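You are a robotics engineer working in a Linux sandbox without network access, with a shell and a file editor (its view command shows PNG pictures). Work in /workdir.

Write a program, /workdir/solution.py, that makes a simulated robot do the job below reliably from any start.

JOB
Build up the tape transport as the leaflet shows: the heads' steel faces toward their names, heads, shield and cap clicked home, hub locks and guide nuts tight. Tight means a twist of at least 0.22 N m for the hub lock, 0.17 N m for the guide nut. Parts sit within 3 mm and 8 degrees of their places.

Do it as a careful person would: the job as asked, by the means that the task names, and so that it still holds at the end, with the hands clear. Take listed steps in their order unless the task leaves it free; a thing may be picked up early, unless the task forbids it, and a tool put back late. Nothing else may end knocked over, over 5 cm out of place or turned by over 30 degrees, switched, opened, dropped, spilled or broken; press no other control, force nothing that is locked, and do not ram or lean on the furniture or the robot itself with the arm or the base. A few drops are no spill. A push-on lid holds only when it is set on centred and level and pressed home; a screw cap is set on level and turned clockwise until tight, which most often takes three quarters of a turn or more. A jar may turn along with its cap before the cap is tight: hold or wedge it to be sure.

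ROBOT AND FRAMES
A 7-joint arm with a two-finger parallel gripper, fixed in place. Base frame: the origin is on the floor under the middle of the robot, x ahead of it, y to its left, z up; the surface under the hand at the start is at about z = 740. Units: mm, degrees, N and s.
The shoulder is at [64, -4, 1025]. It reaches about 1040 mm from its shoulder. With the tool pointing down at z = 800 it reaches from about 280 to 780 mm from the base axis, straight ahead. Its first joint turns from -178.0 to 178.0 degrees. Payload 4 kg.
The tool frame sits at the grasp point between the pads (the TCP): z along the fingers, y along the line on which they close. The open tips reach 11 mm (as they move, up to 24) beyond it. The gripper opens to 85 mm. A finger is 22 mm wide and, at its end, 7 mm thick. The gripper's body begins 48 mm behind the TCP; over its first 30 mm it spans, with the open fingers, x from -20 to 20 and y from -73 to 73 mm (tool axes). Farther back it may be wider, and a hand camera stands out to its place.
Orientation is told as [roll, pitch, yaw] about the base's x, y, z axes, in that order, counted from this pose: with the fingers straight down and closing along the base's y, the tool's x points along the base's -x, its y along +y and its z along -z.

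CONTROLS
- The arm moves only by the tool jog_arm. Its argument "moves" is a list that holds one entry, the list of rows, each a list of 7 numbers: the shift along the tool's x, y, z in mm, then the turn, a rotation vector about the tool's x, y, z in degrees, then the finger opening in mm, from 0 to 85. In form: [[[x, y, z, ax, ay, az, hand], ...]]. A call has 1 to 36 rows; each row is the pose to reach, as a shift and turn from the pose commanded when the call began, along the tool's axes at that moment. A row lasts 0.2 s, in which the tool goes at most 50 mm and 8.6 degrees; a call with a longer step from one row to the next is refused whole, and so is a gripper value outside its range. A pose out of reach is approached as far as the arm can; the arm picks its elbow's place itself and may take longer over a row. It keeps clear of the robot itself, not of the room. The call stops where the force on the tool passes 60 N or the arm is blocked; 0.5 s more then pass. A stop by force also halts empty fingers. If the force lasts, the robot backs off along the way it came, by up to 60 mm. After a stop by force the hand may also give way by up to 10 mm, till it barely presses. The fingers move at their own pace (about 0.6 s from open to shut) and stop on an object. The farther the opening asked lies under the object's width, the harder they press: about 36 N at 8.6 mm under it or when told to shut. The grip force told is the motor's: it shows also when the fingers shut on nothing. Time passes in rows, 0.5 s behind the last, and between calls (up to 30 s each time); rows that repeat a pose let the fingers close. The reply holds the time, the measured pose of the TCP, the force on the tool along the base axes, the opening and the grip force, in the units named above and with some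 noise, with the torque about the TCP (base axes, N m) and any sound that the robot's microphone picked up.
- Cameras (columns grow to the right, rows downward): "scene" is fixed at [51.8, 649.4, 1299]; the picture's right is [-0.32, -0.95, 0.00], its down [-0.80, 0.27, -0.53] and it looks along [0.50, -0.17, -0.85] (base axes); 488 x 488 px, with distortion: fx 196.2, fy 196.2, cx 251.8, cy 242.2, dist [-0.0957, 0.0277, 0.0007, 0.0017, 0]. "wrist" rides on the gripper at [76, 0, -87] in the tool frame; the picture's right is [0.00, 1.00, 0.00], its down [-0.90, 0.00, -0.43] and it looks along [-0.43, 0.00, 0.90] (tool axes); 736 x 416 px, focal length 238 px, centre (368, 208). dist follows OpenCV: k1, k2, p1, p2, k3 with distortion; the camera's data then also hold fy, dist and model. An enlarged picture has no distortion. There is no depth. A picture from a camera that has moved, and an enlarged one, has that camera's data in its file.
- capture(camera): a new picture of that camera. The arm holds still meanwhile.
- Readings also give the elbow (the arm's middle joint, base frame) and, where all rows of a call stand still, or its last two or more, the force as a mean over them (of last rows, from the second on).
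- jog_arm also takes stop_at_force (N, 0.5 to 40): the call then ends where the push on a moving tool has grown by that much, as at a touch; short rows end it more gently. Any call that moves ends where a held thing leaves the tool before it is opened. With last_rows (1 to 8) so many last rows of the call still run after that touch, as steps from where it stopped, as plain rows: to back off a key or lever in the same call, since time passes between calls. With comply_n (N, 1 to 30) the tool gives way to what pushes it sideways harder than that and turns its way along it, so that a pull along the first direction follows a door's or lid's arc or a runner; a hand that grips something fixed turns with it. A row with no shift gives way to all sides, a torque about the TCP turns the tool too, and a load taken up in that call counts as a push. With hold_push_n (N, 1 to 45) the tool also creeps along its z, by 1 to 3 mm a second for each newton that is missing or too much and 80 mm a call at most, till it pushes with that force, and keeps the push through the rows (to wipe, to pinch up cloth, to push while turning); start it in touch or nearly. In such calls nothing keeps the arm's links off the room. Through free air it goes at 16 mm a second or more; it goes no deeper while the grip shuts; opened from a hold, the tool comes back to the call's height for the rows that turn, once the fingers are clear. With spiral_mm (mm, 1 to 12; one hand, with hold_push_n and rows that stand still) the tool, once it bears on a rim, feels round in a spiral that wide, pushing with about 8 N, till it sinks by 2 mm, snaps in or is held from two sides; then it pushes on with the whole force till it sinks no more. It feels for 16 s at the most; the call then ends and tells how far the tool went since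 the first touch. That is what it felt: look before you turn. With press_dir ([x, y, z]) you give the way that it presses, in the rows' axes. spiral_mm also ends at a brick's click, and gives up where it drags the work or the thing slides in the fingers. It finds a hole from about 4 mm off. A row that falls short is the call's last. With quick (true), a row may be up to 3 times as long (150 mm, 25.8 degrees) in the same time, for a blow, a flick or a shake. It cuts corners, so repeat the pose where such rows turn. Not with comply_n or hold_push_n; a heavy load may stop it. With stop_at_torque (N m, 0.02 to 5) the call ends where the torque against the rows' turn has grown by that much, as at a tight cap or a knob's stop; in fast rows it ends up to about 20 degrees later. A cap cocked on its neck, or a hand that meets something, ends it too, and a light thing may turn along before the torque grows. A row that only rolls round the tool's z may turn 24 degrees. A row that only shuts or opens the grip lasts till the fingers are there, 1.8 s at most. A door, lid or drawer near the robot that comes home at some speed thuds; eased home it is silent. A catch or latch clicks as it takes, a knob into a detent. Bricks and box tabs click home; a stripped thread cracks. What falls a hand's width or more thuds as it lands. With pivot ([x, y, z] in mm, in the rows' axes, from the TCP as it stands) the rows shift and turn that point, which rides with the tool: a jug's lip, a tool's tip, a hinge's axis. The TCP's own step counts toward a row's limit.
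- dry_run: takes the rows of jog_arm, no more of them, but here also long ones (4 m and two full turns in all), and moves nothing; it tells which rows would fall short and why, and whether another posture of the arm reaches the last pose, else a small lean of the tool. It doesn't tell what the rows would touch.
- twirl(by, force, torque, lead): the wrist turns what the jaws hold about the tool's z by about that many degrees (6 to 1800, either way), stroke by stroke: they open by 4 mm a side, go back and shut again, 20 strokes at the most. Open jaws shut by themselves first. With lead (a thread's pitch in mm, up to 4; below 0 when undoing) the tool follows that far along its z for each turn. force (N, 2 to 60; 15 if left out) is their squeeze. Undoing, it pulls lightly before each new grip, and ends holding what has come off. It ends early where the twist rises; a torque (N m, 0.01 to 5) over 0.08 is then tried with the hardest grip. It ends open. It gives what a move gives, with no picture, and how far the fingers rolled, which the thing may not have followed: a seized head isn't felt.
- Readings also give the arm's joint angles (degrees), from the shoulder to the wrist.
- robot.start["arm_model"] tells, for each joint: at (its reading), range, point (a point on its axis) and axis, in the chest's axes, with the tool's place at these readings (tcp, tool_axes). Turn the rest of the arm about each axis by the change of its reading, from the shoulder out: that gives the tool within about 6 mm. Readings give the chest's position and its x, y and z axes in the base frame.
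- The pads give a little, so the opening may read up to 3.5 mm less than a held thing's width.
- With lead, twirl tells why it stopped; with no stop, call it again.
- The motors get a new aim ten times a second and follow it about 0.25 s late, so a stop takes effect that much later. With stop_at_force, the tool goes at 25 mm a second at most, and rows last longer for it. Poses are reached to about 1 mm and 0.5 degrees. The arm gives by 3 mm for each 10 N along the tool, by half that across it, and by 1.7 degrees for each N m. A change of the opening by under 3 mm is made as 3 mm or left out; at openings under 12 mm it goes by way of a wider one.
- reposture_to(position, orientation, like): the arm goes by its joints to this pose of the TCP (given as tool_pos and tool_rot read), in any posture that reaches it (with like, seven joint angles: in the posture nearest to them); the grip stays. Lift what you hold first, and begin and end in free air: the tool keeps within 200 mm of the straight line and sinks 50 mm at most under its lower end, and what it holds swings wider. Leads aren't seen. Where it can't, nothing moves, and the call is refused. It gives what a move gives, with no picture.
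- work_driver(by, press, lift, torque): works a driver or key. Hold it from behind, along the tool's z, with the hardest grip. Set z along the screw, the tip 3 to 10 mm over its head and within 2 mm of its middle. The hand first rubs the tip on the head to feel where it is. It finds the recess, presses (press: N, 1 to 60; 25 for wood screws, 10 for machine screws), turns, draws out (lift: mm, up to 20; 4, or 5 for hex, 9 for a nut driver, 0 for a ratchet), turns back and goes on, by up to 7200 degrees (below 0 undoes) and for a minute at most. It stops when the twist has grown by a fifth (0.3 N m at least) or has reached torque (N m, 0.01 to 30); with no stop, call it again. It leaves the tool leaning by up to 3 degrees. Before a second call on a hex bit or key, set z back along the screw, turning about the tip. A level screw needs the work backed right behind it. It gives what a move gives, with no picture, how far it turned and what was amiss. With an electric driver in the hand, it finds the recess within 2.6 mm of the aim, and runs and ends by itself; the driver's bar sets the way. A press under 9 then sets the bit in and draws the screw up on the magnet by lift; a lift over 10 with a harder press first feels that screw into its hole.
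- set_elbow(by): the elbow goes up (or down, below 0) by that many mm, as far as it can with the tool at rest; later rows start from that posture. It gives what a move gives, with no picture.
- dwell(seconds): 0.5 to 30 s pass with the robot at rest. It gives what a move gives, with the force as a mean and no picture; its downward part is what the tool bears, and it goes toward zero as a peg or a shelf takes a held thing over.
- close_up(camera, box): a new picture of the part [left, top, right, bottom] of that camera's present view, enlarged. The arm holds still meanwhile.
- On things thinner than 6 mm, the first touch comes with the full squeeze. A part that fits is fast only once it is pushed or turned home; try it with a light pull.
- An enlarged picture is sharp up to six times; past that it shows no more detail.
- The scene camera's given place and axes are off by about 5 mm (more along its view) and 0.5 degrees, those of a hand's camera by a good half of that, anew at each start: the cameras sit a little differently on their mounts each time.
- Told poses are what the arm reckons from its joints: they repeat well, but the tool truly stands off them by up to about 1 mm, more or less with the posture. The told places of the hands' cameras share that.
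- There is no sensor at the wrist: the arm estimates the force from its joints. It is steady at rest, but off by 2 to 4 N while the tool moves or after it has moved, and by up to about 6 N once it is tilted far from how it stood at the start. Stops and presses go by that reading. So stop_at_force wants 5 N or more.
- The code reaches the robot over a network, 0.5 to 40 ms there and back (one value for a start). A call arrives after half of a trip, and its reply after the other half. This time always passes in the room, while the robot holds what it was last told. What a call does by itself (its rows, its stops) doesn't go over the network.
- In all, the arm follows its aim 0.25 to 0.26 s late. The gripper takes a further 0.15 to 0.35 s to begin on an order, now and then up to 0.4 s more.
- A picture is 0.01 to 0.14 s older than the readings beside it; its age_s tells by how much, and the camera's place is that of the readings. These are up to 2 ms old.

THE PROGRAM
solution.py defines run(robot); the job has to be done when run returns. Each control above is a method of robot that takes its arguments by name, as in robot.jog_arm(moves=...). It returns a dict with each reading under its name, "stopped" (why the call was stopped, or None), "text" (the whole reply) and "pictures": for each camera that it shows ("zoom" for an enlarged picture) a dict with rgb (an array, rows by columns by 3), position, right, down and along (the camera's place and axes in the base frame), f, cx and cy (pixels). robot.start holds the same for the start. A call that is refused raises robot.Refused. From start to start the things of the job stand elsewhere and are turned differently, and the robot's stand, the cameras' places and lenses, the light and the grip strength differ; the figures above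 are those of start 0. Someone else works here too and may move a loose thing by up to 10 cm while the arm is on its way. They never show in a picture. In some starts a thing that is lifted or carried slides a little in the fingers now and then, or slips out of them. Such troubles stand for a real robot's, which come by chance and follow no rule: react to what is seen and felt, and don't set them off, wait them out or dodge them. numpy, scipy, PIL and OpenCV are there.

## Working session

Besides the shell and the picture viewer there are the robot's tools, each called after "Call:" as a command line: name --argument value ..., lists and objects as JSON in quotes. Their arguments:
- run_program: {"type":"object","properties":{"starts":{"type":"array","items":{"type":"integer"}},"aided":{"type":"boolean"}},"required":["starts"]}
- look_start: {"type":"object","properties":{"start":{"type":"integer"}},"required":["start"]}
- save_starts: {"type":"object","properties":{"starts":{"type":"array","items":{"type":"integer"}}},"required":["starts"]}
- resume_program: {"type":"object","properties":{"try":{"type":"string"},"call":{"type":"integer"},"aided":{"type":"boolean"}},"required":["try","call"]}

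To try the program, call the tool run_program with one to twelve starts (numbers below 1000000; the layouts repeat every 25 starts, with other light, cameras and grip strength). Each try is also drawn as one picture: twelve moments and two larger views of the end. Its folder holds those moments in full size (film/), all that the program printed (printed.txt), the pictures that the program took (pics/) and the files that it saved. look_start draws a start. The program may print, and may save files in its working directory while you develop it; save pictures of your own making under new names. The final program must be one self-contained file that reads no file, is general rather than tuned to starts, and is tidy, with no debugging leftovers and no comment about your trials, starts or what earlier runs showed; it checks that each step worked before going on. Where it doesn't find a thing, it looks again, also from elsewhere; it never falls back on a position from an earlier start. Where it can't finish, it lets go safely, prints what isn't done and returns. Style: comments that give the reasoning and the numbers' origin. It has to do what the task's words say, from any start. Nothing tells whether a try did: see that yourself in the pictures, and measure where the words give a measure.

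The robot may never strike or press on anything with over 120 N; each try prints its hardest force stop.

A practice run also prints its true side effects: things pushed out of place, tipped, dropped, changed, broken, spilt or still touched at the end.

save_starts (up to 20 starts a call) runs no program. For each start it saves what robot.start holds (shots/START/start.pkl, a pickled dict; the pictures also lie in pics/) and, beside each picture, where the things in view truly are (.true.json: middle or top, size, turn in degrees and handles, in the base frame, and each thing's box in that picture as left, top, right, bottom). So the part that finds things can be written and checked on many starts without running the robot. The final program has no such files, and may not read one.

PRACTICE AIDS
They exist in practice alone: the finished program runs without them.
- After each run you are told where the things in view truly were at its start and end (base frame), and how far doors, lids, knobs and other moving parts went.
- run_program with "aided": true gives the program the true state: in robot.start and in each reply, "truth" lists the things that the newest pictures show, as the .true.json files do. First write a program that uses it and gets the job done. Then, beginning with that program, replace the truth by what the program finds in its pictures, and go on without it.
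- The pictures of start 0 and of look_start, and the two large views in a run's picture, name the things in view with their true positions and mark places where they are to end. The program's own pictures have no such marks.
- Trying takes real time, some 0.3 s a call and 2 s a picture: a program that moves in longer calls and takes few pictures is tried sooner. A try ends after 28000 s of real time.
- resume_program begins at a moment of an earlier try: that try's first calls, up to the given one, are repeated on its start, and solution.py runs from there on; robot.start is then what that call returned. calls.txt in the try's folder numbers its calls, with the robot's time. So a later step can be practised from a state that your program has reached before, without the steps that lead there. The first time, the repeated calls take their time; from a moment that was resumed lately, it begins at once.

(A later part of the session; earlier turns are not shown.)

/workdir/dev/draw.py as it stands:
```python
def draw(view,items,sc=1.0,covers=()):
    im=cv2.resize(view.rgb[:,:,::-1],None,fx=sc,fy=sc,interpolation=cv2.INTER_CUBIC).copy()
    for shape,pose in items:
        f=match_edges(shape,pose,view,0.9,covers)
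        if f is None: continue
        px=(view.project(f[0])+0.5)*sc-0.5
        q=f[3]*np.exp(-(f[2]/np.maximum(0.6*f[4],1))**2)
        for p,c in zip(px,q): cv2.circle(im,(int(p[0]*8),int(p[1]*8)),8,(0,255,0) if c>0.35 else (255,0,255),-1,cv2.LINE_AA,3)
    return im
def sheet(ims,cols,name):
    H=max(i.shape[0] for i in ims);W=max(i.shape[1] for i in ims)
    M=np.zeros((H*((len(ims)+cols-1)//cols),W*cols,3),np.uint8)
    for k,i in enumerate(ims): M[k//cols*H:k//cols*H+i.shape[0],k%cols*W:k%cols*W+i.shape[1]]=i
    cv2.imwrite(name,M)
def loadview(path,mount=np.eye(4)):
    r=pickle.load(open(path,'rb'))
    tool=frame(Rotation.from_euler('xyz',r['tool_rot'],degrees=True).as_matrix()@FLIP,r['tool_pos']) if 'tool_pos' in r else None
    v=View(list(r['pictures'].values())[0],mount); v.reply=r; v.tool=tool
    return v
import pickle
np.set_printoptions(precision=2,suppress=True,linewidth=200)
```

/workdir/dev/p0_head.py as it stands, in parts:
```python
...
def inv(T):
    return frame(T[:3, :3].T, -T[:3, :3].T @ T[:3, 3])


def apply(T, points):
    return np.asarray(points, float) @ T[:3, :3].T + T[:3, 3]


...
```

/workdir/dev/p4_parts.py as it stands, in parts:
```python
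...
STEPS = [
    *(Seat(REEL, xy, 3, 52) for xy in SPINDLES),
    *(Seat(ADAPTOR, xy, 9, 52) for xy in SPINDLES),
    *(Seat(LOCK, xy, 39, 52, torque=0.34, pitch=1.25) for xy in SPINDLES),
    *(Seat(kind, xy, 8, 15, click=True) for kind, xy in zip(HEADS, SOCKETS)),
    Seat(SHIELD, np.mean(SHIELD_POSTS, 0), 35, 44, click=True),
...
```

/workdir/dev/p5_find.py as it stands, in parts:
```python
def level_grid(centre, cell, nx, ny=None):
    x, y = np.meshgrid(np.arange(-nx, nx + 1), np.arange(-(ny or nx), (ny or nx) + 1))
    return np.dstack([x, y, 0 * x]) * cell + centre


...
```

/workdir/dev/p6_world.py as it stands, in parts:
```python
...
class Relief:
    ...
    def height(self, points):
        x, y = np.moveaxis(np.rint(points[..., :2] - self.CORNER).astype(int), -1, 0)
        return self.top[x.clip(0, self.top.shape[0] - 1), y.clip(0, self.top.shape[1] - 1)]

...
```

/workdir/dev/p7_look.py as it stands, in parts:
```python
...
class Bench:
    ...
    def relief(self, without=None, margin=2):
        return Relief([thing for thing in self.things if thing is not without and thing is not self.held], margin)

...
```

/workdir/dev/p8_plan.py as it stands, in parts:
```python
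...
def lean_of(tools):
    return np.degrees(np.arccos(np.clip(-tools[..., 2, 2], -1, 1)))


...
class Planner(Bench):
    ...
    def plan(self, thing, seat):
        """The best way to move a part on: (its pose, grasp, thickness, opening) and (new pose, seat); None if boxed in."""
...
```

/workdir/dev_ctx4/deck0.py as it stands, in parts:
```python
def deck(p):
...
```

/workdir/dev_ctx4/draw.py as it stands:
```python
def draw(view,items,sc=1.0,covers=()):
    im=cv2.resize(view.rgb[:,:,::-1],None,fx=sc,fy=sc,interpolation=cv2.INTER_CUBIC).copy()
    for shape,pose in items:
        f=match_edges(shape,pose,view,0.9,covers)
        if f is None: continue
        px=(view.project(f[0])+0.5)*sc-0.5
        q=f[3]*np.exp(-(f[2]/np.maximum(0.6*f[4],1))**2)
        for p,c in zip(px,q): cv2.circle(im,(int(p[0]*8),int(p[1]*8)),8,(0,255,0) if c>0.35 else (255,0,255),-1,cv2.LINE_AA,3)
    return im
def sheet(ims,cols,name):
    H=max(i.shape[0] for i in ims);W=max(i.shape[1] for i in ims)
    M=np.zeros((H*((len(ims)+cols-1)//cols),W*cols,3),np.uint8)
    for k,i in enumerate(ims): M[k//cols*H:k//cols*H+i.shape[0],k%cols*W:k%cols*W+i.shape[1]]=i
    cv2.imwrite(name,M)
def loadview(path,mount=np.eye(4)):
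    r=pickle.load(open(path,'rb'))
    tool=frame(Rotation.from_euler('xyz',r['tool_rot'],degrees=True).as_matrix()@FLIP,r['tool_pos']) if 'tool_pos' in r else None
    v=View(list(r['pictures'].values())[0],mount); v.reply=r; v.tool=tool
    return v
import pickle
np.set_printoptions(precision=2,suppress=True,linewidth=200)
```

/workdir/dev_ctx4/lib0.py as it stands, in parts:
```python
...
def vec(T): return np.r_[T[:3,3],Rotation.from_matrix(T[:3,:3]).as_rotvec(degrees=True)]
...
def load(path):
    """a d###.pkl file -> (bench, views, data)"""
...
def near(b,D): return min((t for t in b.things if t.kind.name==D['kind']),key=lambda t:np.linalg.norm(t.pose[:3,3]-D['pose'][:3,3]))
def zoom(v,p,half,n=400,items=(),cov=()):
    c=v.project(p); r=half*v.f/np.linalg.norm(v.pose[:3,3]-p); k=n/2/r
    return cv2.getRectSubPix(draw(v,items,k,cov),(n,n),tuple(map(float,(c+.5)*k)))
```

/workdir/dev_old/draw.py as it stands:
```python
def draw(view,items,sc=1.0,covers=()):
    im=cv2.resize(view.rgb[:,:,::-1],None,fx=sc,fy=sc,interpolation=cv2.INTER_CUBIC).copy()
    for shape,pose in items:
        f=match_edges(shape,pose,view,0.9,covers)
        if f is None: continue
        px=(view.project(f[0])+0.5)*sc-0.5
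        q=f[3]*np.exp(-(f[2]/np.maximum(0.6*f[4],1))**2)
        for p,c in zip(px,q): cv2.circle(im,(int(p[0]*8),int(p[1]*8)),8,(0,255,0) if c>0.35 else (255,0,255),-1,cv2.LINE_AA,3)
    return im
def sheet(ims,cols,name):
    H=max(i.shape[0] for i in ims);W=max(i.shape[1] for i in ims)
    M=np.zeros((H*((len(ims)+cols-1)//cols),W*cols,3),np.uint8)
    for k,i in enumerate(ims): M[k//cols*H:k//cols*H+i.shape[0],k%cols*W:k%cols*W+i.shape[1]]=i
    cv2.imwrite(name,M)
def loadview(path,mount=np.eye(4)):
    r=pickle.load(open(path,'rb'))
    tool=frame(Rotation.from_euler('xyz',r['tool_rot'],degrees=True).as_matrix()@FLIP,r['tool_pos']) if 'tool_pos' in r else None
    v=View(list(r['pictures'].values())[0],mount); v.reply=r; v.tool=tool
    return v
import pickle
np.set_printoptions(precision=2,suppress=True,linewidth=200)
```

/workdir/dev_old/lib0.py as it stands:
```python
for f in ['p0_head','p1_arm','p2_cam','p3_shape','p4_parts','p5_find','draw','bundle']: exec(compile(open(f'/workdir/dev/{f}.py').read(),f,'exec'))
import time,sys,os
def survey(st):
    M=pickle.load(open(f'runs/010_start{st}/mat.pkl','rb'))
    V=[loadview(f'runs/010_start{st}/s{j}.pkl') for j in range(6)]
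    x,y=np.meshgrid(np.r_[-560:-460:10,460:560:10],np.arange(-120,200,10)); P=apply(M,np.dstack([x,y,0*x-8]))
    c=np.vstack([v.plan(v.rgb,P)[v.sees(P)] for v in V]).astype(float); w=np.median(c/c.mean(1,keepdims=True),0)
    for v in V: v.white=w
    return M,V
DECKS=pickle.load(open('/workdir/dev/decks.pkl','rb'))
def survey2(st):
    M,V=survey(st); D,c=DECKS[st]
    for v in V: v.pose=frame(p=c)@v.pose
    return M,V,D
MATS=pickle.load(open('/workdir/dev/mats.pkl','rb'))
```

View /tmp/a.png

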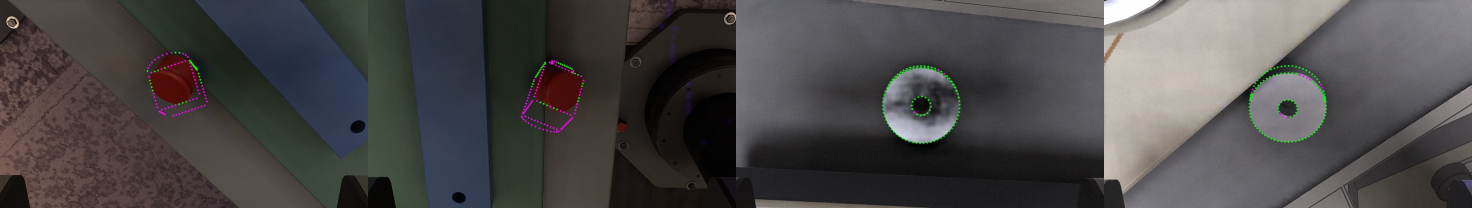

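Call:
run_program --starts '[0,1,2,3,5]'

```text
start 0: the program ran to its end; ended at 978 s after 291 calls; force stops 0; side effects: none; picture: runs/058_start0/film.png
truly, at the start (base frame, mm): transport deck middle [389.0, 375.0, 794.0], turned -45.0 degrees; reel table middle [276.0, 622.0, 758.0], turned -45.0 degrees; hub adaptor middle [186.0, 725.0, 763.0], turned 64.0 degrees; guide flange middle [214.0, 521.0, 752.0], turned -33.0 degrees; guide flange middle [178.0, 595.0, 752.0], turned -45.0 degrees; guide sleeve middle [143.0, 517.0, 756.0], turned 53.0 degrees; reel table middle [636.0, 262.0, 758.0], turned -45.0 degrees; hub adaptor middle [719.0, 179.0, 763.0], turned -45.0 degrees; guide flange middle [744.0, 322.0, 744.0], turned 88.0 degrees; guide flange middle [576.0, 130.0, 752.0], turned 172.0 degrees; guide sleeve middle [771.0, 274.0, 748.0], turned -89.0 degrees; pinch roller middle [636.0, 97.0, 756.0], turned -109.0 degrees; hub lock middle [141.0, 637.0, 756.0], turned -75.0 degrees; guide nut middle [18.0, 602.0, 754.0], turned -110.0 degrees; hub lock middle [713.0, 78.0, 756.0], turned -19.0 degrees; guide nut middle [787.0, 143.0, 752.0], turned -101.0 degrees
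truly, at the end (base frame, mm): transport deck middle [389.0, 375.0, 794.0], turned -45.0 degrees; reel table middle [365.0, 493.0, 801.0], turned -60.0 degrees; hub adaptor middle [365.0, 493.0, 812.0], turned 49.0 degrees; guide flange middle [214.0, 521.0, 752.0], turned -33.0 degrees; guide flange middle [178.0, 595.0, 752.0], turned -45.0 degrees; guide sleeve middle [143.0, 517.0, 756.0], turned 53.0 degrees; reel table middle [506.0, 351.0, 801.0], turned -30.0 degrees; hub adaptor middle [506.0, 351.0, 812.0], turned -15.0 degrees; guide flange middle [744.0, 322.0, 744.0], turned 88.0 degrees; guide flange middle [576.0, 130.0, 752.0], turned 172.0 degrees; pinch roller middle [636.0, 97.0, 756.0], turned -109.0 degrees; hub lock middle [365.0, 492.0, 835.0], turned -125.0 degrees; guide nut middle [18.0, 602.0, 754.0], turned -110.0 degrees; hub lock middle [506.0, 351.0, 835.0], turned -133.0 degrees; black erase head middle [52.0, 678.0, 752.0], turned 118.0 degrees; red record head middle [322.0, 188.0, 752.0], turned -144.0 degrees
Setback: the hub lock has to be turned over
All parts are fitted.

start 1: the program ran to its end; ended at 992 s after 300 calls; force stops 0; side effects: none; picture: runs/058_start1/film.png
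truly, at the start (base frame, mm): transport deck middle [490.0, 40.0, 794.0], turned -90.0 degrees; reel table middle [585.0, 295.0, 758.0], turned -90.0 degrees; hub adaptor middle [555.0, 491.0, 761.0], turned -99.0 degrees; guide flange middle [497.0, 275.0, 752.0], turned -90.0 degrees; guide flange middle [459.0, 370.0, 752.0], turned 44.0 degrees; guide sleeve middle [439.0, 310.0, 756.0], turned -90.0 degrees; reel table middle [585.0, -215.0, 758.0], turned -90.0 degrees; hub adaptor middle [585.0, -332.0, 763.0], turned -90.0 degrees; guide flange middle [450.0, -182.0, 752.0], turned 138.0 degrees; guide flange middle [423.0, -451.0, 744.0], turned -46.0 degrees; guide sleeve middle [573.0, -421.0, 750.0], turned -175.0 degrees; pinch roller middle [439.0, -240.0, 756.0], turned -20.0 degrees; hub lock middle [346.0, 479.0, 756.0], turned 153.0 degrees; guide nut middle [458.0, 479.0, 754.0], turned -93.0 degrees; hub lock middle [506.0, -246.0, 756.0], turned 88.0 degrees; guide nut middle [657.0, -329.0, 750.0], turned -76.0 degrees
truly, at the end (base frame, mm): transport deck middle [490.0, 40.0, 794.0], turned -90.0 degrees; reel table middle [556.0, 140.0, 801.0], turned -105.0 degrees; hub adaptor middle [556.0, 140.0, 812.0], turned -115.0 degrees; guide flange middle [497.0, 275.0, 752.0], turned -90.0 degrees; guide flange middle [459.0, 370.0, 752.0], turned 44.0 degrees; guide sleeve middle [439.0, 310.0, 756.0], turned -90.0 degrees; reel table middle [556.0, -60.0, 801.0], turned -76.0 degrees; hub adaptor middle [556.0, -60.0, 812.0], turned -61.0 degrees; guide flange middle [450.0, -182.0, 752.0], turned 138.0 degrees; guide flange middle [423.0, -451.0, 744.0], turned -46.0 degrees; guide sleeve middle [573.0, -421.0, 750.0], turned -175.0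 degrees; pinch roller middle [439.0, -240.0, 756.0], turned -20.0 degrees; hub lock middle [556.0, -60.0, 835.0], turned 165.0 degrees; guide nut middle [458.0, 479.0, 754.0], turned -93.0 degrees; hub lock middle [556.0, 140.0, 835.0], turned 114.0 degrees; guide nut middle [658.0, -329.0, 750.0], turned -76.0 degrees
Setback: the hub lock has to be turned over
Setback: the hub lock has moved
Setback: the hub lock has moved
All parts are fitted.

start 2: the program ran to its end; ended at 981 s after 290 calls; force stops 0; side effects: none; picture: runs/058_start2/film.png
truly, at the start (base frame, mm): transport deck middle [436.0, 342.0, 791.0], turned 45.0 degrees; reel table middle [311.0, 587.0, 758.0], turned -45.0 degrees; hub adaptor middle [248.0, 670.0, 763.0], turned -33.0 degrees; guide flange middle [264.0, 480.0, 752.0], turned -127.0 degrees; guide flange middle [129.0, 580.0, 752.0], turned 144.0 degrees; guide sleeve middle [209.0, 588.0, 756.0], turned 171.0 degrees; reel table middle [670.0, 307.0, 758.0], turned 36.0 degrees; hub adaptor middle [754.0, 144.0, 763.0], turned -45.0 degrees; guide flange middle [589.0, 223.0, 752.0], turned 126.0 degrees; guide flange middle [880.0, 136.0, 744.0], turned 154.0 degrees; guide sleeve middle [840.0, 205.0, 748.0], turned -118.0 degrees; pinch roller middle [648.0, 37.0, 756.0], turned 144.0 degrees; hub lock middle [40.0, 550.0, 756.0], turned -28.0 degrees; guide nut middle [173.0, 622.0, 754.0], turned -158.0 degrees; hub lock middle [787.0, 25.0, 748.0], turned -57.0 degrees; guide nut middle [776.0, 219.0, 751.0], turned 47.0 degrees
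truly, at the end (base frame, mm): transport deck middle [436.0, 343.0, 791.0], turned 45.0 degrees; reel table middle [319.0, 319.0, 800.0], turned -61.0 degrees; hub adaptor middle [319.0, 320.0, 811.0], turned -123.0 degrees; guide flange middle [264.0, 480.0, 752.0], turned -127.0 degrees; guide flange middle [129.0, 580.0, 752.0], turned 144.0 degrees; guide sleeve middle [209.0, 588.0, 756.0], turned 171.0 degrees; reel table middle [461.0, 460.0, 796.0], turned 51.0 degrees; hub adaptor middle [461.0, 460.0, 807.0], turned -16.0 degrees; guide flange middle [589.0, 223.0, 752.0], turned 126.0 degrees; guide flange middle [880.0, 136.0, 744.0], turned 154.0 degrees; guide sleeve middle [840.0, 205.0, 748.0], turned -118.0 degrees; pinch roller middle [648.0, 37.0, 756.0], turned 144.0 degrees; hub lock middle [319.0, 320.0, 834.0], turned -4.0 degrees; guide nut middle [173.0, 622.0, 754.0], turned -158.0 degrees; hub lock middle [461.0, 460.0, 830.0], turned -108.0 degrees; guide nut middle [776.0, 219.0, 751.0], turned 47.0 degrees
Setback: the hub lock has to be turned over
Setback: the hub lock has moved
All parts are fitted.

start 3: the program ran to its end; ended at 943 s after 273 calls; force stops 0; side effects: none; picture: runs/058_start3/film.png
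truly, at the start (base frame, mm): transport deck middle [424.0, 410.0, 794.0], turned -45.0 degrees; reel table middle [327.0, 670.0, 758.0], turned 44.0 degrees; hub adaptor middle [220.0, 802.0, 763.0], turned 73.0 degrees; guide flange middle [233.0, 532.0, 752.0], turned -96.0 degrees; guide flange middle [213.0, 631.0, 752.0], turned -45.0 degrees; guide sleeve middle [197.0, 565.0, 756.0], turned -45.0 degrees; reel table middle [672.0, 297.0, 758.0], turned -45.0 degrees; hub adaptor middle [743.0, 190.0, 763.0], turned 62.0 degrees; guide flange middle [593.0, 218.0, 752.0], turned -166.0 degrees; guide flange middle [848.0, 228.0, 748.0], turned 59.0 degrees; guide sleeve middle [617.0, 142.0, 756.0], turned 90.0 degrees; pinch roller middle [665.0, 108.0, 756.0], turned -118.0 degrees; hub lock middle [261.0, 726.0, 756.0], turned 34.0 degrees; guide nut middle [41.0, 643.0, 754.0], turned 28.0 degrees; hub lock middle [774.0, 52.0, 748.0], turned 5.0 degrees; guide nut middle [834.0, 149.0, 746.0], turned 105.0 degrees
truly, at the end (base frame, mm): transport deck middle [424.0, 410.0, 794.0], turned -45.0 degrees; reel table middle [401.0, 528.0, 801.0], turned 28.0 degrees; hub adaptor middle [401.0, 528.0, 812.0], turned 13.0 degrees; guide flange middle [233.0, 532.0, 752.0], turned -96.0 degrees; guide flange middle [213.0, 631.0, 752.0], turned -45.0 degrees; guide sleeve middle [197.0, 565.0, 756.0], turned -45.0 degrees; reel table middle [542.0, 386.0, 801.0], turned -31.0 degrees; hub adaptor middle [542.0, 386.0, 812.0], turned 91.0 degrees; guide flange middle [593.0, 218.0, 752.0], turned -166.0 degrees; guide sleeve middle [617.0, 142.0, 756.0], turned 90.0 degrees; pinch roller middle [665.0, 108.0, 756.0], turned -118.0 degrees; hub lock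 middle [400.0, 528.0, 835.0], turned 8.0 degrees; guide nut middle [41.0, 644.0, 754.0], turned 28.0 degrees; hub lock middle [542.0, 386.0, 835.0], turned -169.0 degrees; black erase head middle [90.0, 658.0, 758.0], turned 29.0 degrees; red record head middle [107.0, 469.0, 750.0], turned -50.0 degrees
Setback: the hub lock has to be turned over
All parts are fitted.

start 5: the program ran to its end; ended at 983 s after 293 calls; force stops 0; side effects: none; picture: runs/058_start5/film.png
truly, at the start (base frame, mm): transport deck middle [452.0, 344.0, 791.0], turned -128.0 degrees; reel table middle [346.0, 552.0, 758.0], turned -45.0 degrees; hub adaptor middle [266.0, 650.0, 763.0], turned -58.0 degrees; guide flange middle [304.0, 464.0, 752.0], turned 148.0 degrees; guide flange middle [216.0, 507.0, 752.0], turned -84.0 degrees; guide sleeve middle [207.0, 438.0, 756.0], turned 127.0 degrees; reel table middle [707.0, 191.0, 758.0], turned -45.0 degrees; hub adaptor middle [790.0, 108.0, 763.0], turned -45.0 degrees; guide flange middle [754.0, 294.0, 744.0], turned -138.0 degrees; guide flange middle [723.0, 52.0, 752.0], turned 6.0 degrees; guide sleeve middle [901.0, 136.0, 748.0], turned -120.0 degrees; pinch roller middle [757.0, -77.0, 748.0], turned -37.0 degrees; hub lock middle [177.0, 614.0, 756.0], turned -107.0 degrees; guide nut middle [108.0, 581.0, 753.0], turned -64.0 degrees; hub lock middle [822.0, -37.0, 748.0], turned -84.0 degrees; guide nut middle [665.0, 29.0, 754.0], turned -45.0 degrees
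truly, at the end (base frame, mm): transport deck middle [453.0, 344.0, 791.0], turned -128.0 degrees; reel table middle [444.0, 225.0, 800.0], turned -68.0 degrees; hub adaptor middle [445.0, 226.0, 811.0], turned -97.0 degrees; guide flange middle [304.0, 464.0, 752.0], turned 148.0 degrees; guide flange middle [216.0, 507.0, 752.0], turned -84.0 degrees; guide sleeve middle [207.0, 438.0, 756.0], turned 127.0 degrees; reel table middle [566.0, 384.0, 795.0], turned -23.0 degrees; hub adaptor middle [567.0, 384.0, 806.0], turned -23.0 degrees; guide flange middle [754.0, 294.0, 744.0], turned -138.0 degrees; guide flange middle [723.0, 52.0, 752.0], turned 6.0 degrees; guide sleeve middle [901.0, 136.0, 748.0], turned -120.0 degrees; pinch roller middle [757.0, -77.0, 748.0], turned -37.0 degrees; hub lock middle [567.0, 384.0, 829.0], turned -158.0 degrees; guide nut middle [107.0, 582.0, 752.0], turned -67.0 degrees; hub lock middle [445.0, 225.0, 834.0], turned 121.0 degrees; guide nut middle [666.0, 29.0, 754.0], turned -45.0 degrees
Setback: the hub lock has to be turned over
All parts are fitted.
```

```bash
cd /workdir; for s in 0 1 2 3 5; do echo == $s; python3 dev/s.py 058_start$s | grep -v "reetab\|hubada\|^deck\|start" | cut -c1-170; done; grep -B3 -A1 "has moved" runs/058_start1/log.txt runs/058_start2/log.txt | cut -c1-220; sed -n 250,262p runs/056_start67/log.txt | cut -c1-200
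```

```text
== 0
022 hubloc i0.78 h.74 p3.6 p3.6 v.80(0.6,-0.5,2.7) s910 s193T v.79(0.5,-0.4,-1.4) ok
029 hubloc i0.75
    FLIPTEST
   L60/30 >mat h.87 p0.3
032 hubloc i0.70/0.36 MV4 up-0.01 L60/30 h.74 loc0.57(1.0,-0.2) p0.3 v.79 loc0.58(1.2,0.2) s920 s720 s720
   SETBACK the hub lock has to be turned over t=750 call=226 F=[-0.5 1.3 -1.6] w=45.6 [507. 348.9 888.3]
    untangle [68.9, 81.2, 117.2, 74.1, -89.0, 117.5, -175.1] [ 38.2 39.91 0. 72.53 0.38 66.54 139.05]
038 hubloc i0.83 L60/30 >mat h.80 p0.3
041 hubloc i0.67 up-0.00 L45/45 h.87 p3.9 p3.9 v.80(-0.1,0.1,3.5) s920 s192T v.81 ok
== 1
022 hubloc i0.67 h.77(0.3,2.2) p11.6 p4.2 v.79(-0.1,-0.9,3.5) s920 s143T v.78 ok
029 hubloc i0.68
    FLIPTEST
   L60/30 >mat h.79 p0.2
032 hubloc i0.66 up0.00 L60/30
    untangle [-4.5, 52.3, -10.5, 36.3, 3.1, 117.6, -58.0] [ -1.36 51.74 -0. 36.64 -3.69 117.55 -54.51]
   h.77 p-0.4 v.81 loc0.65(0.9,0.2) s930 s720 s720
   SETBACK the hub lock has to be turned over t=735 call=225 F=[-1.9 0.8 -1.1] w=45.6 [554.4 -59.9 887. ]
    untangle [29.0, 80.4, 116.8, 86.9, -79.5, 117.5, -175.5] [ -6.93 33.28 -0. 85.39 0.15 62.63 128.36]
038 hubloc i0.78 L68/23 >mat l.53/.46
   SETBACK the hub lock has moved t=778 call=240 F=[-1. -1.2 1.9] w=47.1 [547.7 -73.7 888.2]
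040 hubloc i0.79 L60/30 >mat
   SETBACK the hub lock has moved t=797 call=247 F=[-3. -3.2 1.3] w=47.1 [555.4 -74. 890.2]
042 hubloc i0.78 L52/38 >mat h.78 p0.3
045 hubloc i0.68 up-0.00 L60/30 h.66 loc0.62(1.0,-0.2) p3.9 p3.8 v.83(-1.3,-0.1,3.3) loc0.64(1.4,0.2) s930 s171T v.81 ok
== 2
022 hubloc i0.74 L8/9 h.64(-1.2,1.7) p11.3 p3.2 v.77(-0.2,-0.1,3.2) s930 s143T v.72 ok
029 hubloc i0.60
    FLIPTEST
   L60/30 >mat h.72(0.1,-1.5) p-0.5
032 hubloc i0.54 up-0.00 L53/37 h.69 p12.3 p0.7 v.76 s890 s720 s720
   SETBACK the hub lock has to be turned over t=753 call=222 F=[-0.6 -0.1 -0.3] w=45.6 [462.4 460.1 880.9]
038 hubloc i0.81 L60/30 >mat
   SETBACK the hub lock has moved t=770 call=229 F=[-2.1 -3.5 -3.2] w=47.2 [448.6 464.4 883.8]
040 hubloc i0.76 L52/38 >mat h.93 p-0.9
043 hubloc i0.57 up-0.00 L45/44 h.85 p2.6 p2.5 v.81(0.1,-0.9,3.8) loc0.52(0.9,-0.2) s900 s182T v.77 ok
== 3
022 hubloc i0.73 L15/15 h.74 p3.2 p3.2 v.75(-0.0,-0.4,3.2) s900 s192T v.77 ok
029 hubloc i0.69
    FLIPTEST
   L60/30 >mat h.71 p0.8
032 hubloc i0.56 MV5 up-0.00 L45/45 h.63 loc0.42(0.9,0.0) p-0.1 v.76 s910 s720 s710
   SETBACK the hub lock has to be turned over t=735 call=217 F=[ 1.7 0.9 -2.4] w=43.6 [541.7 386. 888.4]
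038 hubloc i0.77 L60/30 >mat h.79 p0.2
041 hubloc i0.64 up0.00 L45/45 h.73 loc0.44(0.9,-0.1) p3.8 p3.8 v.75(-0.3,0.4,3.1) loc0.55(1.0,0.0) s910 s199T v.78 ok
== 5
022 hubloc i0.70 L0/1 h.84 p11.3 p11.0 h.84 p10.7 p2.6 v.82(0.1,0.1,3.2) s900 s183T v.84 ok
031 hubloc i0.67
    FLIPTEST
   L60/30 >mat h.89 p-0.6
034 hubloc i0.65 MV5 up-0.00 L53/36 h.66(-2.2,-1.6) p12.6 p12.5 h.73 p12.3 p11.7 p-1.2S v.84 s940 s720 s720
   SETBACK the hub lock has to be turned over t=760 call=229 F=[ 0.3 -1.2 0.2] w=43.5 [444.4 225.6 885.4]
    untangle [70.1, 80.7, 119.5, 98.9, -73.9, 117.4, -175.3] [ 30.18 26.68 0. 97.37 -0.01 56.75 119.13]
042 hubloc i0.83 L67/23 >mat h.90 p-0.2
045 hubloc i0.63 up-0.00 L45/44 h.76 p11.3 p3.7 v.85(0.2,0.1,2.9) s940 s143T v.85 ok
runs/058_start1/log.txt-hub lock inspect 2 0.78 rival 0.00 (was 0.66) [555.18 -60.29 843.1 ] moved [-1.06  0.13 -0.53] up [-0. -0. -1.] d038_inspect t=769 call=238 F=[-0.9 -0.5  1.1] w=85.2 
runs/058_start1/log.txt-  plan c=15.5 lean 68/23 t=32 open=47 to mat hold [-1.31  0.   16.85  0.   67.5   0.  ]
runs/058_start1/log.txt-  last 0.53/0.46 [2.08 5.24 0.01] d039_last
runs/058_start1/log.txt:SETBACK the hub lock has moved t=778 call=240 F=[-1.  -1.2  1.9] w=47.1  [547.7 -73.7 888.2] 
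runs/058_start1/log.txt-hub lock inspect 2 0.79 rival 0.00 (was 0.78) [555.16 -59.76 843.  ] moved [-0.02  0.53 -0.11] up [ 0.  0. -1.] d040_inspect t=788 call=245 F=[-1.4 -1.  -0.6] w=85.2 
runs/058_start1/log.txt-  plan c=15.5 lean 60/30 t=32 open=47 to mat hold [-0.79  0.   15.8   0.   60.    0.  ]
runs/058_start1/log.txt-  last 0.83/0.81 [-1.01 -3.88 -0.02] d041_last
runs/058_start1/log.txt:SETBACK the hub lock has moved t=797 call=247 F=[-3.  -3.2  1.3] w=47.1  [555.4 -74.  890.2] 
runs/058_start1/log.txt-hub lock inspect 2 0.78 rival 0.00 (was 0.79) [555.26 -60.   843.14] moved [ 0.09 -0.24  0.15] up [-0.  0. -1.] d042_inspect t=808 call=252 F=[-1.5 -0.4  0.2] w=85.2 
--
runs/058_start2/log.txt-hub lock inspect 2 0.81 rival 0.00 (was 0.54) [461.53 459.95 837.15] moved [0.13 0.03 0.02] up [-0. -0. -1.] d038_inspect t=763 call=227 F=[0.1 0.1 0.7] w=85.3 
runs/058_start2/log.txt-  plan c=15.4 lean 60/30 t=32 open=47 to mat hold [-0.79  0.   15.8   0.   60.    0.  ]
runs/058_start2/log.txt-  last 0.73/0.71 [ 3.8  -0.86  0.01] d039_last
runs/058_start2/log.txt:SETBACK the hub lock has moved t=770 call=229 F=[-2.1 -3.5 -3.2] w=47.2  [448.6 464.4 883.8] 
runs/058_start2/log.txt-hub lock inspect 2 0.76 rival 0.04 (was 0.81) [461.42 460.14 836.84] moved [-0.1   0.18 -0.31] up [-0.  0. -1.] d040_inspect t=781 call=234 F=[-1.7 -0.7  0. ] w=85.3 
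  DONE t=1551 call=535 F=[ 1.1 -0.3  1.8] w=85.1  0.1 18:55:14 {}
record head inspect 2 0.63 rival 0.45 (was 0.51) [367.93 137.85 751.15] moved [-2.43 -0.53 -3.06] up [0.92 0.3  0.27] d088_inspect t=1559 call=539 F=[ 0.7  0.1 -0.1] w=85.1 
  plan c=9.1 lean 27/52 t=24 open=39 to deck hold [ -8.73   1.    29.87   0.   127.5    0.  ]
  last 0.87/0.85 [ 0.26 -0.24  0.  ] d089_last
  down [ 0.06  0.42  0.53 -0.11  0.18  0.  ] t=1578 call=543 F=[ 1.  -0.1  0.5] w=39.5 
  grip 24 t=1580 call=544 F=[1.1 0.  0.5] w=23.6  32.4
  TESTDROP record head 2 21 [356.   161.1  855.52] heard: thud
SETBACK the record head slipped out t=1584 call=547 F=[ 1.5 -1.2  0.5] w=15.2 the held thing left the tool [349.4 167.1 848.8] 
  search; lacking {} d090_search
record head inspect 2 0.19 rival 0.19 (was 0.43) [505.82  16.09 741.43] moved [ 13.35 -12.82 -30.68] up [0.05 0.22 0.97] d091_inspect t=1604 call=556 F=[ 1.7 -0.4  0.1] w=85.1 
SETBACK the record head is not where it was t=1604 call=556 F=[ 1.7 -0.4  0.1] w=85.1  [497.4  33.7 864.2] 
  review pinch roller 0.8 0.77 [-0.02  0.1   1.03]
  review guide nut 0.8 0.79 [-0.06 -0.19 -0.13]
```

View /workdir/runs/056_start67/film.png

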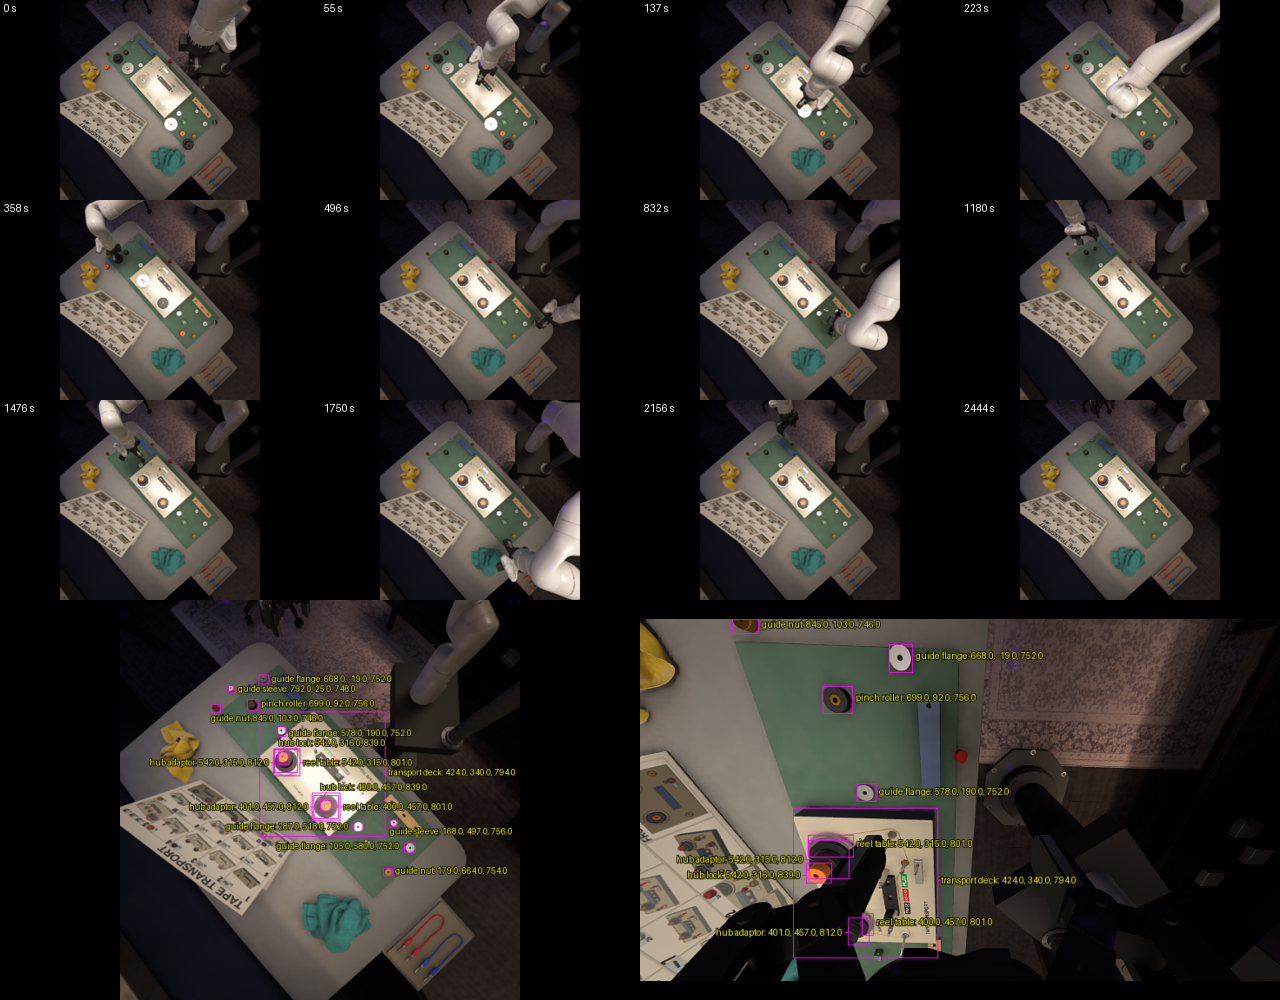

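```bash
cd /workdir && cat > /tmp/t15.py <<'E'
exec(open('/workdir/dev/lib0.py').read())
b,V,D=load(glob.glob('/workdir/runs/056_start70/d115_*.pkl')[0]); t=near(b,D); t.pose=D['pose']
print(t.middle, apply(inv(b.leaflet.pose),t.middle), apply(inv(b.deck.pose),t.middle), vec(b.leaflet.pose), apply(inv(b.mat.pose),b.leaflet.pose[:3,3]))
r=b.relief(t); g=level_grid(t.middle,1.0,150); h=r.height(g)
im=np.uint8(np.clip((h-740)*2,0,255))[::-1]; im=cv2.cvtColor(im,cv2.COLOR_GRAY2BGR); cv2.circle(im,(150,150),16,(0,0,255),1)
b2,V2,D2=load(glob.glob('/workdir/runs/056_start70/d114_*.pkl')[0])
a=zoom(V2[0],t.middle,170,602,[(b.leaflet.shape,b.leaflet.pose),(b.deck.shape,b.deck.pose)])
cv2.imwrite('/tmp/a.png',np.hstack([cv2.resize(im,None,fx=2,fy=2),a]))
print(b.plan(t,STEPS[15]))
for name in ('leaflet','deck'):
    keep=list(b.things); b.things=[x for x in keep if x.kind.name!=name or name=='deck']
    if name=='leaflet':
        p=b.plan(t,STEPS[15]); print(name, p and (lean_of(p[0][0]@p[0][1]),p[0][2:]))
    b.things=keep
E
python3 /tmp/t15.py
```

```text
[410.5  582.19 744.19] [-41.08 -13.39  34.11] [206.64  46.61 -43.74] [465.39 582.71 740.    59.23 -22.15 -36.86] [-43.32 255.85  -8.  ]
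None
leaflet (np.float64(0.0876770382552445), (32, 47))
```

View /tmp/a.png

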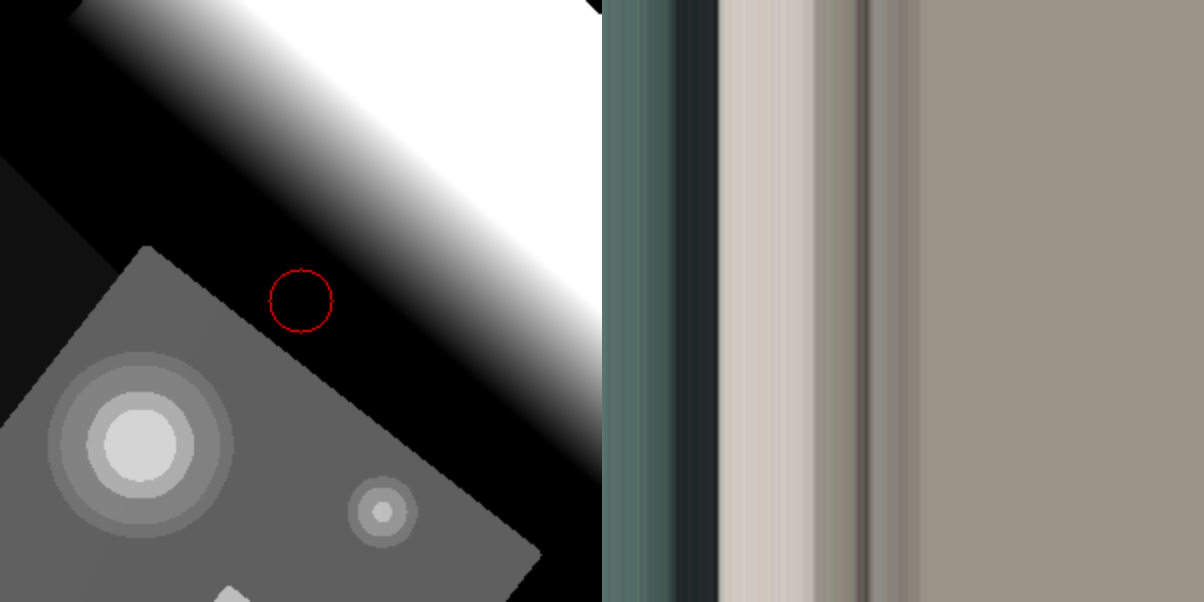

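```bash
cd /workdir && sed -n 130,260p dev/p3_shape.py; cat dev/p[0-9]_*.py | grep -v "^ *DEBUG(" > /tmp/f.py; wc -l /tmp/f.py; awk 'length>120' /tmp/f.py | wc -l; awk 'length>130' /tmp/f.py | wc -l; grep -oh "heard: [a-z ,]*" runs/04[5-9]*/log.txt runs/05*/log.txt | sort | uniq -c
```

```text
    return out.reshape(pixels.shape[:-1] + image.shape[2:])


def match_edges(shape, pose, view, reach, covers=()):
    """Looks up to `reach` mm to both sides of each of the model's edges for the picture's edge.

    Returns the points (base frame), their normals in the picture, the offsets found (px), the
    clearness of each (0 to 1), the scale (px per mm) and the points' numbers in the model.
    """
    eye = view.pose[:3, 3]
    points, directions, shown = (a[0] for a in shape.edges(apply(inv(pose), eye[None])))
    points, directions = apply(pose, points), directions @ pose[:3, :3].T
    pixels = view.project(points)
    depth = (points - eye) @ view.pose[:3, 2]
    shown = shown.copy()
    shown[shown] = view.sees(points[shown], covers)
    index = np.flatnonzero(shown)
    if not len(index):
        return None
    points, pixels, scale = points[index], pixels[index], view.f / depth[index]
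    along = unit(view.project(points + 0.1 * directions[index]) - pixels)
    normal = along[:, ::-1] * (1, -1)
    span = np.maximum(reach * scale, 1.5)
    n = int(min(span.max(), 40) * 2) + 2
    steps = np.arange(-n, n + 1) * 0.5
    gx, gy, noise = view.gradients()
    energy = 0
    for slide in (-1.5, 0.0, 1.5):
        spots = (pixels + slide * along)[:, None] + steps[:, None] * normal[:, None]
        energy = energy + np.stack([sample(gx, spots), sample(gy, spots)], -1) / 3
    across = np.linalg.norm((energy * normal[:, None, None]).sum(-1), axis=-1)
    lengthwise = np.linalg.norm((energy * along[:, None, None]).sum(-1), axis=-1)
    left, mid, right = across[:, :-2], across[:, 1:-1], across[:, 2:]
    strength = np.maximum(mid - 1.5 * lengthwise[:, 1:-1] - noise, 0) * ((mid >= left) & (mid > right))
    clear = strength / (strength + 2 * noise)
    near = np.exp(-(steps[1:-1] / span[:, None]) ** 2) * (np.abs(steps[1:-1]) <= span[:, None])
    pick = (np.arange(len(index)), np.argmax(clear * strength ** 0.25 * near, 1))
    bend = np.minimum(left[pick] - 2 * mid[pick] + right[pick], -1e-6)
    offset = steps[1:-1][pick[1]] + 0.25 * np.clip((left[pick] - right[pick]) / bend, -1, 1)
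    return points, normal, offset, clear[pick] * (near[pick] > 0), scale, index


def pixel_jacobian(view, points, normal, about):
    """How far each point moves along its normal (px) for a twist of the points about a frame."""
    local = apply(inv(view.pose), points)
    z = local[:, 2:]
    pull = view.f / z * np.c_[normal, -(normal * local[:, :2]).sum(1, keepdims=True) / z]
    pull = pull @ view.pose[:3, :3].T @ about[:3, :3]
    return np.c_[pull, np.cross(apply(inv(about), points), pull)]


def edge_weights(offset, clear, scale, reach):
    width = np.maximum(0.5 * reach * scale, 0.7)
    return clear ** 2 / (1 + (offset / width) ** 2) ** 2 / (0.3 + 0.1 * scale) ** 2


def fit_pose(shape, pose, views, reaches=(3, 2, 1.2, 0.8, 0.5), covers=(), anchor=None):
    """Moves the model until its edges lie on those of the pictures.

    anchor = (pose, frame, spreads): what is known beforehand, as six spreads (mm, radians) along
    and about that frame's axes.
    """
    for reach in np.repeat(reaches, 2):
        H, g = np.diag([0.3] * 3 + [60.0] * 3), np.zeros(6)
        for view in views:
            found = match_edges(shape, pose, view, reach, covers)
            if found is not None:
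                points, normal, offset, clear, scale, _ = found
                J = pixel_jacobian(view, points, normal, pose)
                weight = edge_weights(offset, clear, scale, reach)
                H += J.T @ (J * weight[:, None])
                g += J.T @ (weight * offset)
        if anchor is not None:
            known, axes, spreads = anchor
            turned = Rotation.from_matrix(known[:3, :3] @ pose[:3, :3].T).as_rotvec()
            A = np.kron(np.eye(2), axes[:3, :3].T @ pose[:3, :3]) / np.array(spreads)[:, None]
            miss = np.r_[(known[:3, 3] - pose[:3, 3]) @ axes[:3, :3], turned @ axes[:3, :3]] / spreads
            H += A.T @ A
            g += A.T @ miss
        pose = pose @ twist(np.linalg.solve(H, g))
    return pose


def edge_support(shape, pose, views, covers=(), slack=0.6, least=0.15):
    """How well the pictures bear out the model's edges, from 0 to 1.

    The worst direction counts half, so that one long straight edge doesn't pass for a thing.
    """
    scores, counts = [], []
    for view in views:
        found = match_edges(shape, pose, view, 1.5 * slack, covers)
        if found is not None:
            _, normal, offset, clear, scale, _ = found
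            marks = clear * np.exp(-(offset / np.maximum(slack * scale, 1.0)) ** 2)
            facing = (normal @ np.array([heading(a)[:2] for a in range(0, 180, 30)]).T) ** 2
            scores.append((marks.mean() + (marks @ facing / (facing.sum(0) + 0.5)).min()) / 2)
            counts.append(len(marks))
    return np.average(scores, weights=counts) if sum(counts) > least * len(shape.fixed) else 0.0


def fit_mount(shape, pose, views, mount, reaches, height=None):
    """Finds how the camera sits on its mount, together with the pose of the body that all views show.

    Each view may be off a little by itself, as the arm truly stands up to 1 mm from where it reckons.
    Views from above tell little of the camera's place along its axis; the body's `height` settles that.
    """
    slack = np.zeros((len(views), 6))
    firmness = np.tile(30 / np.repeat([0.3, 0.001], 3) ** 2, len(views))
    for reach in np.repeat(reaches, 2):
        H = np.diag(np.r_[np.tile([0.3] * 3 + [60.0] * 3, 2), firmness])
        g = np.r_[np.zeros(12), -firmness * slack.ravel()]
        if height is not None:
            H[2, 2] += 1500
            g[2] += 1500 * (height - pose[2, 3])
        for i, view in enumerate(views):
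            view.pose = view.told @ twist(slack[i]) @ mount
            found = match_edges(shape, pose, view, reach)
            if found is not None:
                points, normal, offset, clear, scale, _ = found
                camera = -pixel_jacobian(view, points, normal, view.pose)
                J = np.zeros((len(points), len(g)))
                J[:, np.r_[:12, 12 + 6 * i:18 + 6 * i]] = np.c_[pixel_jacobian(view, points, normal, pose), camera, camera]
                weight = edge_weights(offset, clear, scale, reach)
                H += J.T @ (J * weight[:, None])
                g += J.T @ (weight * offset)
        step = np.linalg.solve(H, g).reshape(-1, 6)
        pose, mount, slack = pose @ twist(step[0]), mount @ twist(step[1]), slack + step[2:]
    return pose, mount


1920 /tmp/f.py
44
5
     14 heard: snap
    100 heard: thud
```

```bash
cd /workdir && cat dev/p[0-9]_*.py | grep -v "^ *DEBUG(" > /tmp/f.py; python3 - <<'E'
import ast,re,collections
s=open('/tmp/f.py').read(); T=ast.parse(s)
names=collections.Counter(re.findall(r'[A-Za-z_]\w*',s))
for n in ast.walk(T):
    if isinstance(n,(ast.FunctionDef,ast.ClassDef)) and names[n.name]<2: print('unused def',n.name)
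    if isinstance(n,ast.FunctionDef):
        st={x.id for x in ast.walk(n) if isinstance(x,ast.Name) and isinstance(x.ctx,ast.Store)}|{a.arg for a in n.args.args}
        ld={x.id for x in ast.walk(n) if isinstance(x,ast.Name) and isinstance(x.ctx,ast.Load)}
        u=st-ld-{'_','self'}
        if u: print(n.name,'unused',u)
        if not ast.get_docstring(n) and n.end_lineno-n.lineno>5: print('   nodoc',n.name,n.end_lineno-n.lineno)
for n in T.body:
    if isinstance(n,ast.Assign):
        for x in ast.walk(n):
            if isinstance(x,ast.Name) and isinstance(x.ctx,ast.Store) and names[x.id]<2: print('unused global',x.id)
attrs=collections.Counter((x.attr,type(x.ctx).__name__) for x in ast.walk(T) if isinstance(x,ast.Attribute))
print([a for (a,c) in attrs if c=='Store' and not attrs[(a,'Load')]])
E
grep -n "" /tmp/f.py | awk -F: '{l=length($0)-length($1)-1; if (l>120) print $1": "l}' | tr '\n' ' '
```

```text
matches unused {'sums'}
   nodoc run 6
   nodoc __init__ 8
   nodoc note 6
   nodoc __init__ 10
   nodoc project 10
   nodoc __init__ 40
   nodoc __init__ 6
likeness unused {'kind'}
   nodoc __init__ 7
   nodoc __init__ 13
   nodoc pick 20
['place', 'weight']
110: 121 114: 121 126: 121 204: 124 233: 126 247: 121 412: 123 414: 121 600: 123 653: 121 677: 127 695: 125 701: 124 702: 137 711: 129 758: 124 759: 128 970: 127 1025: 121 1131: 126 1172: 136 1247: 121 1254: 129 1260: 122 1278: 121 1319: 124 1372: 134 1393: 128 1407: 127 1411: 121 1423: 125 1430: 126 1457: 123 1467: 128 1471: 122 1541: 121 1581: 121 1595: 124 1606: 130 1623: 131 1743: 121 1762: 130 1793: 131 1865: 126 
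```

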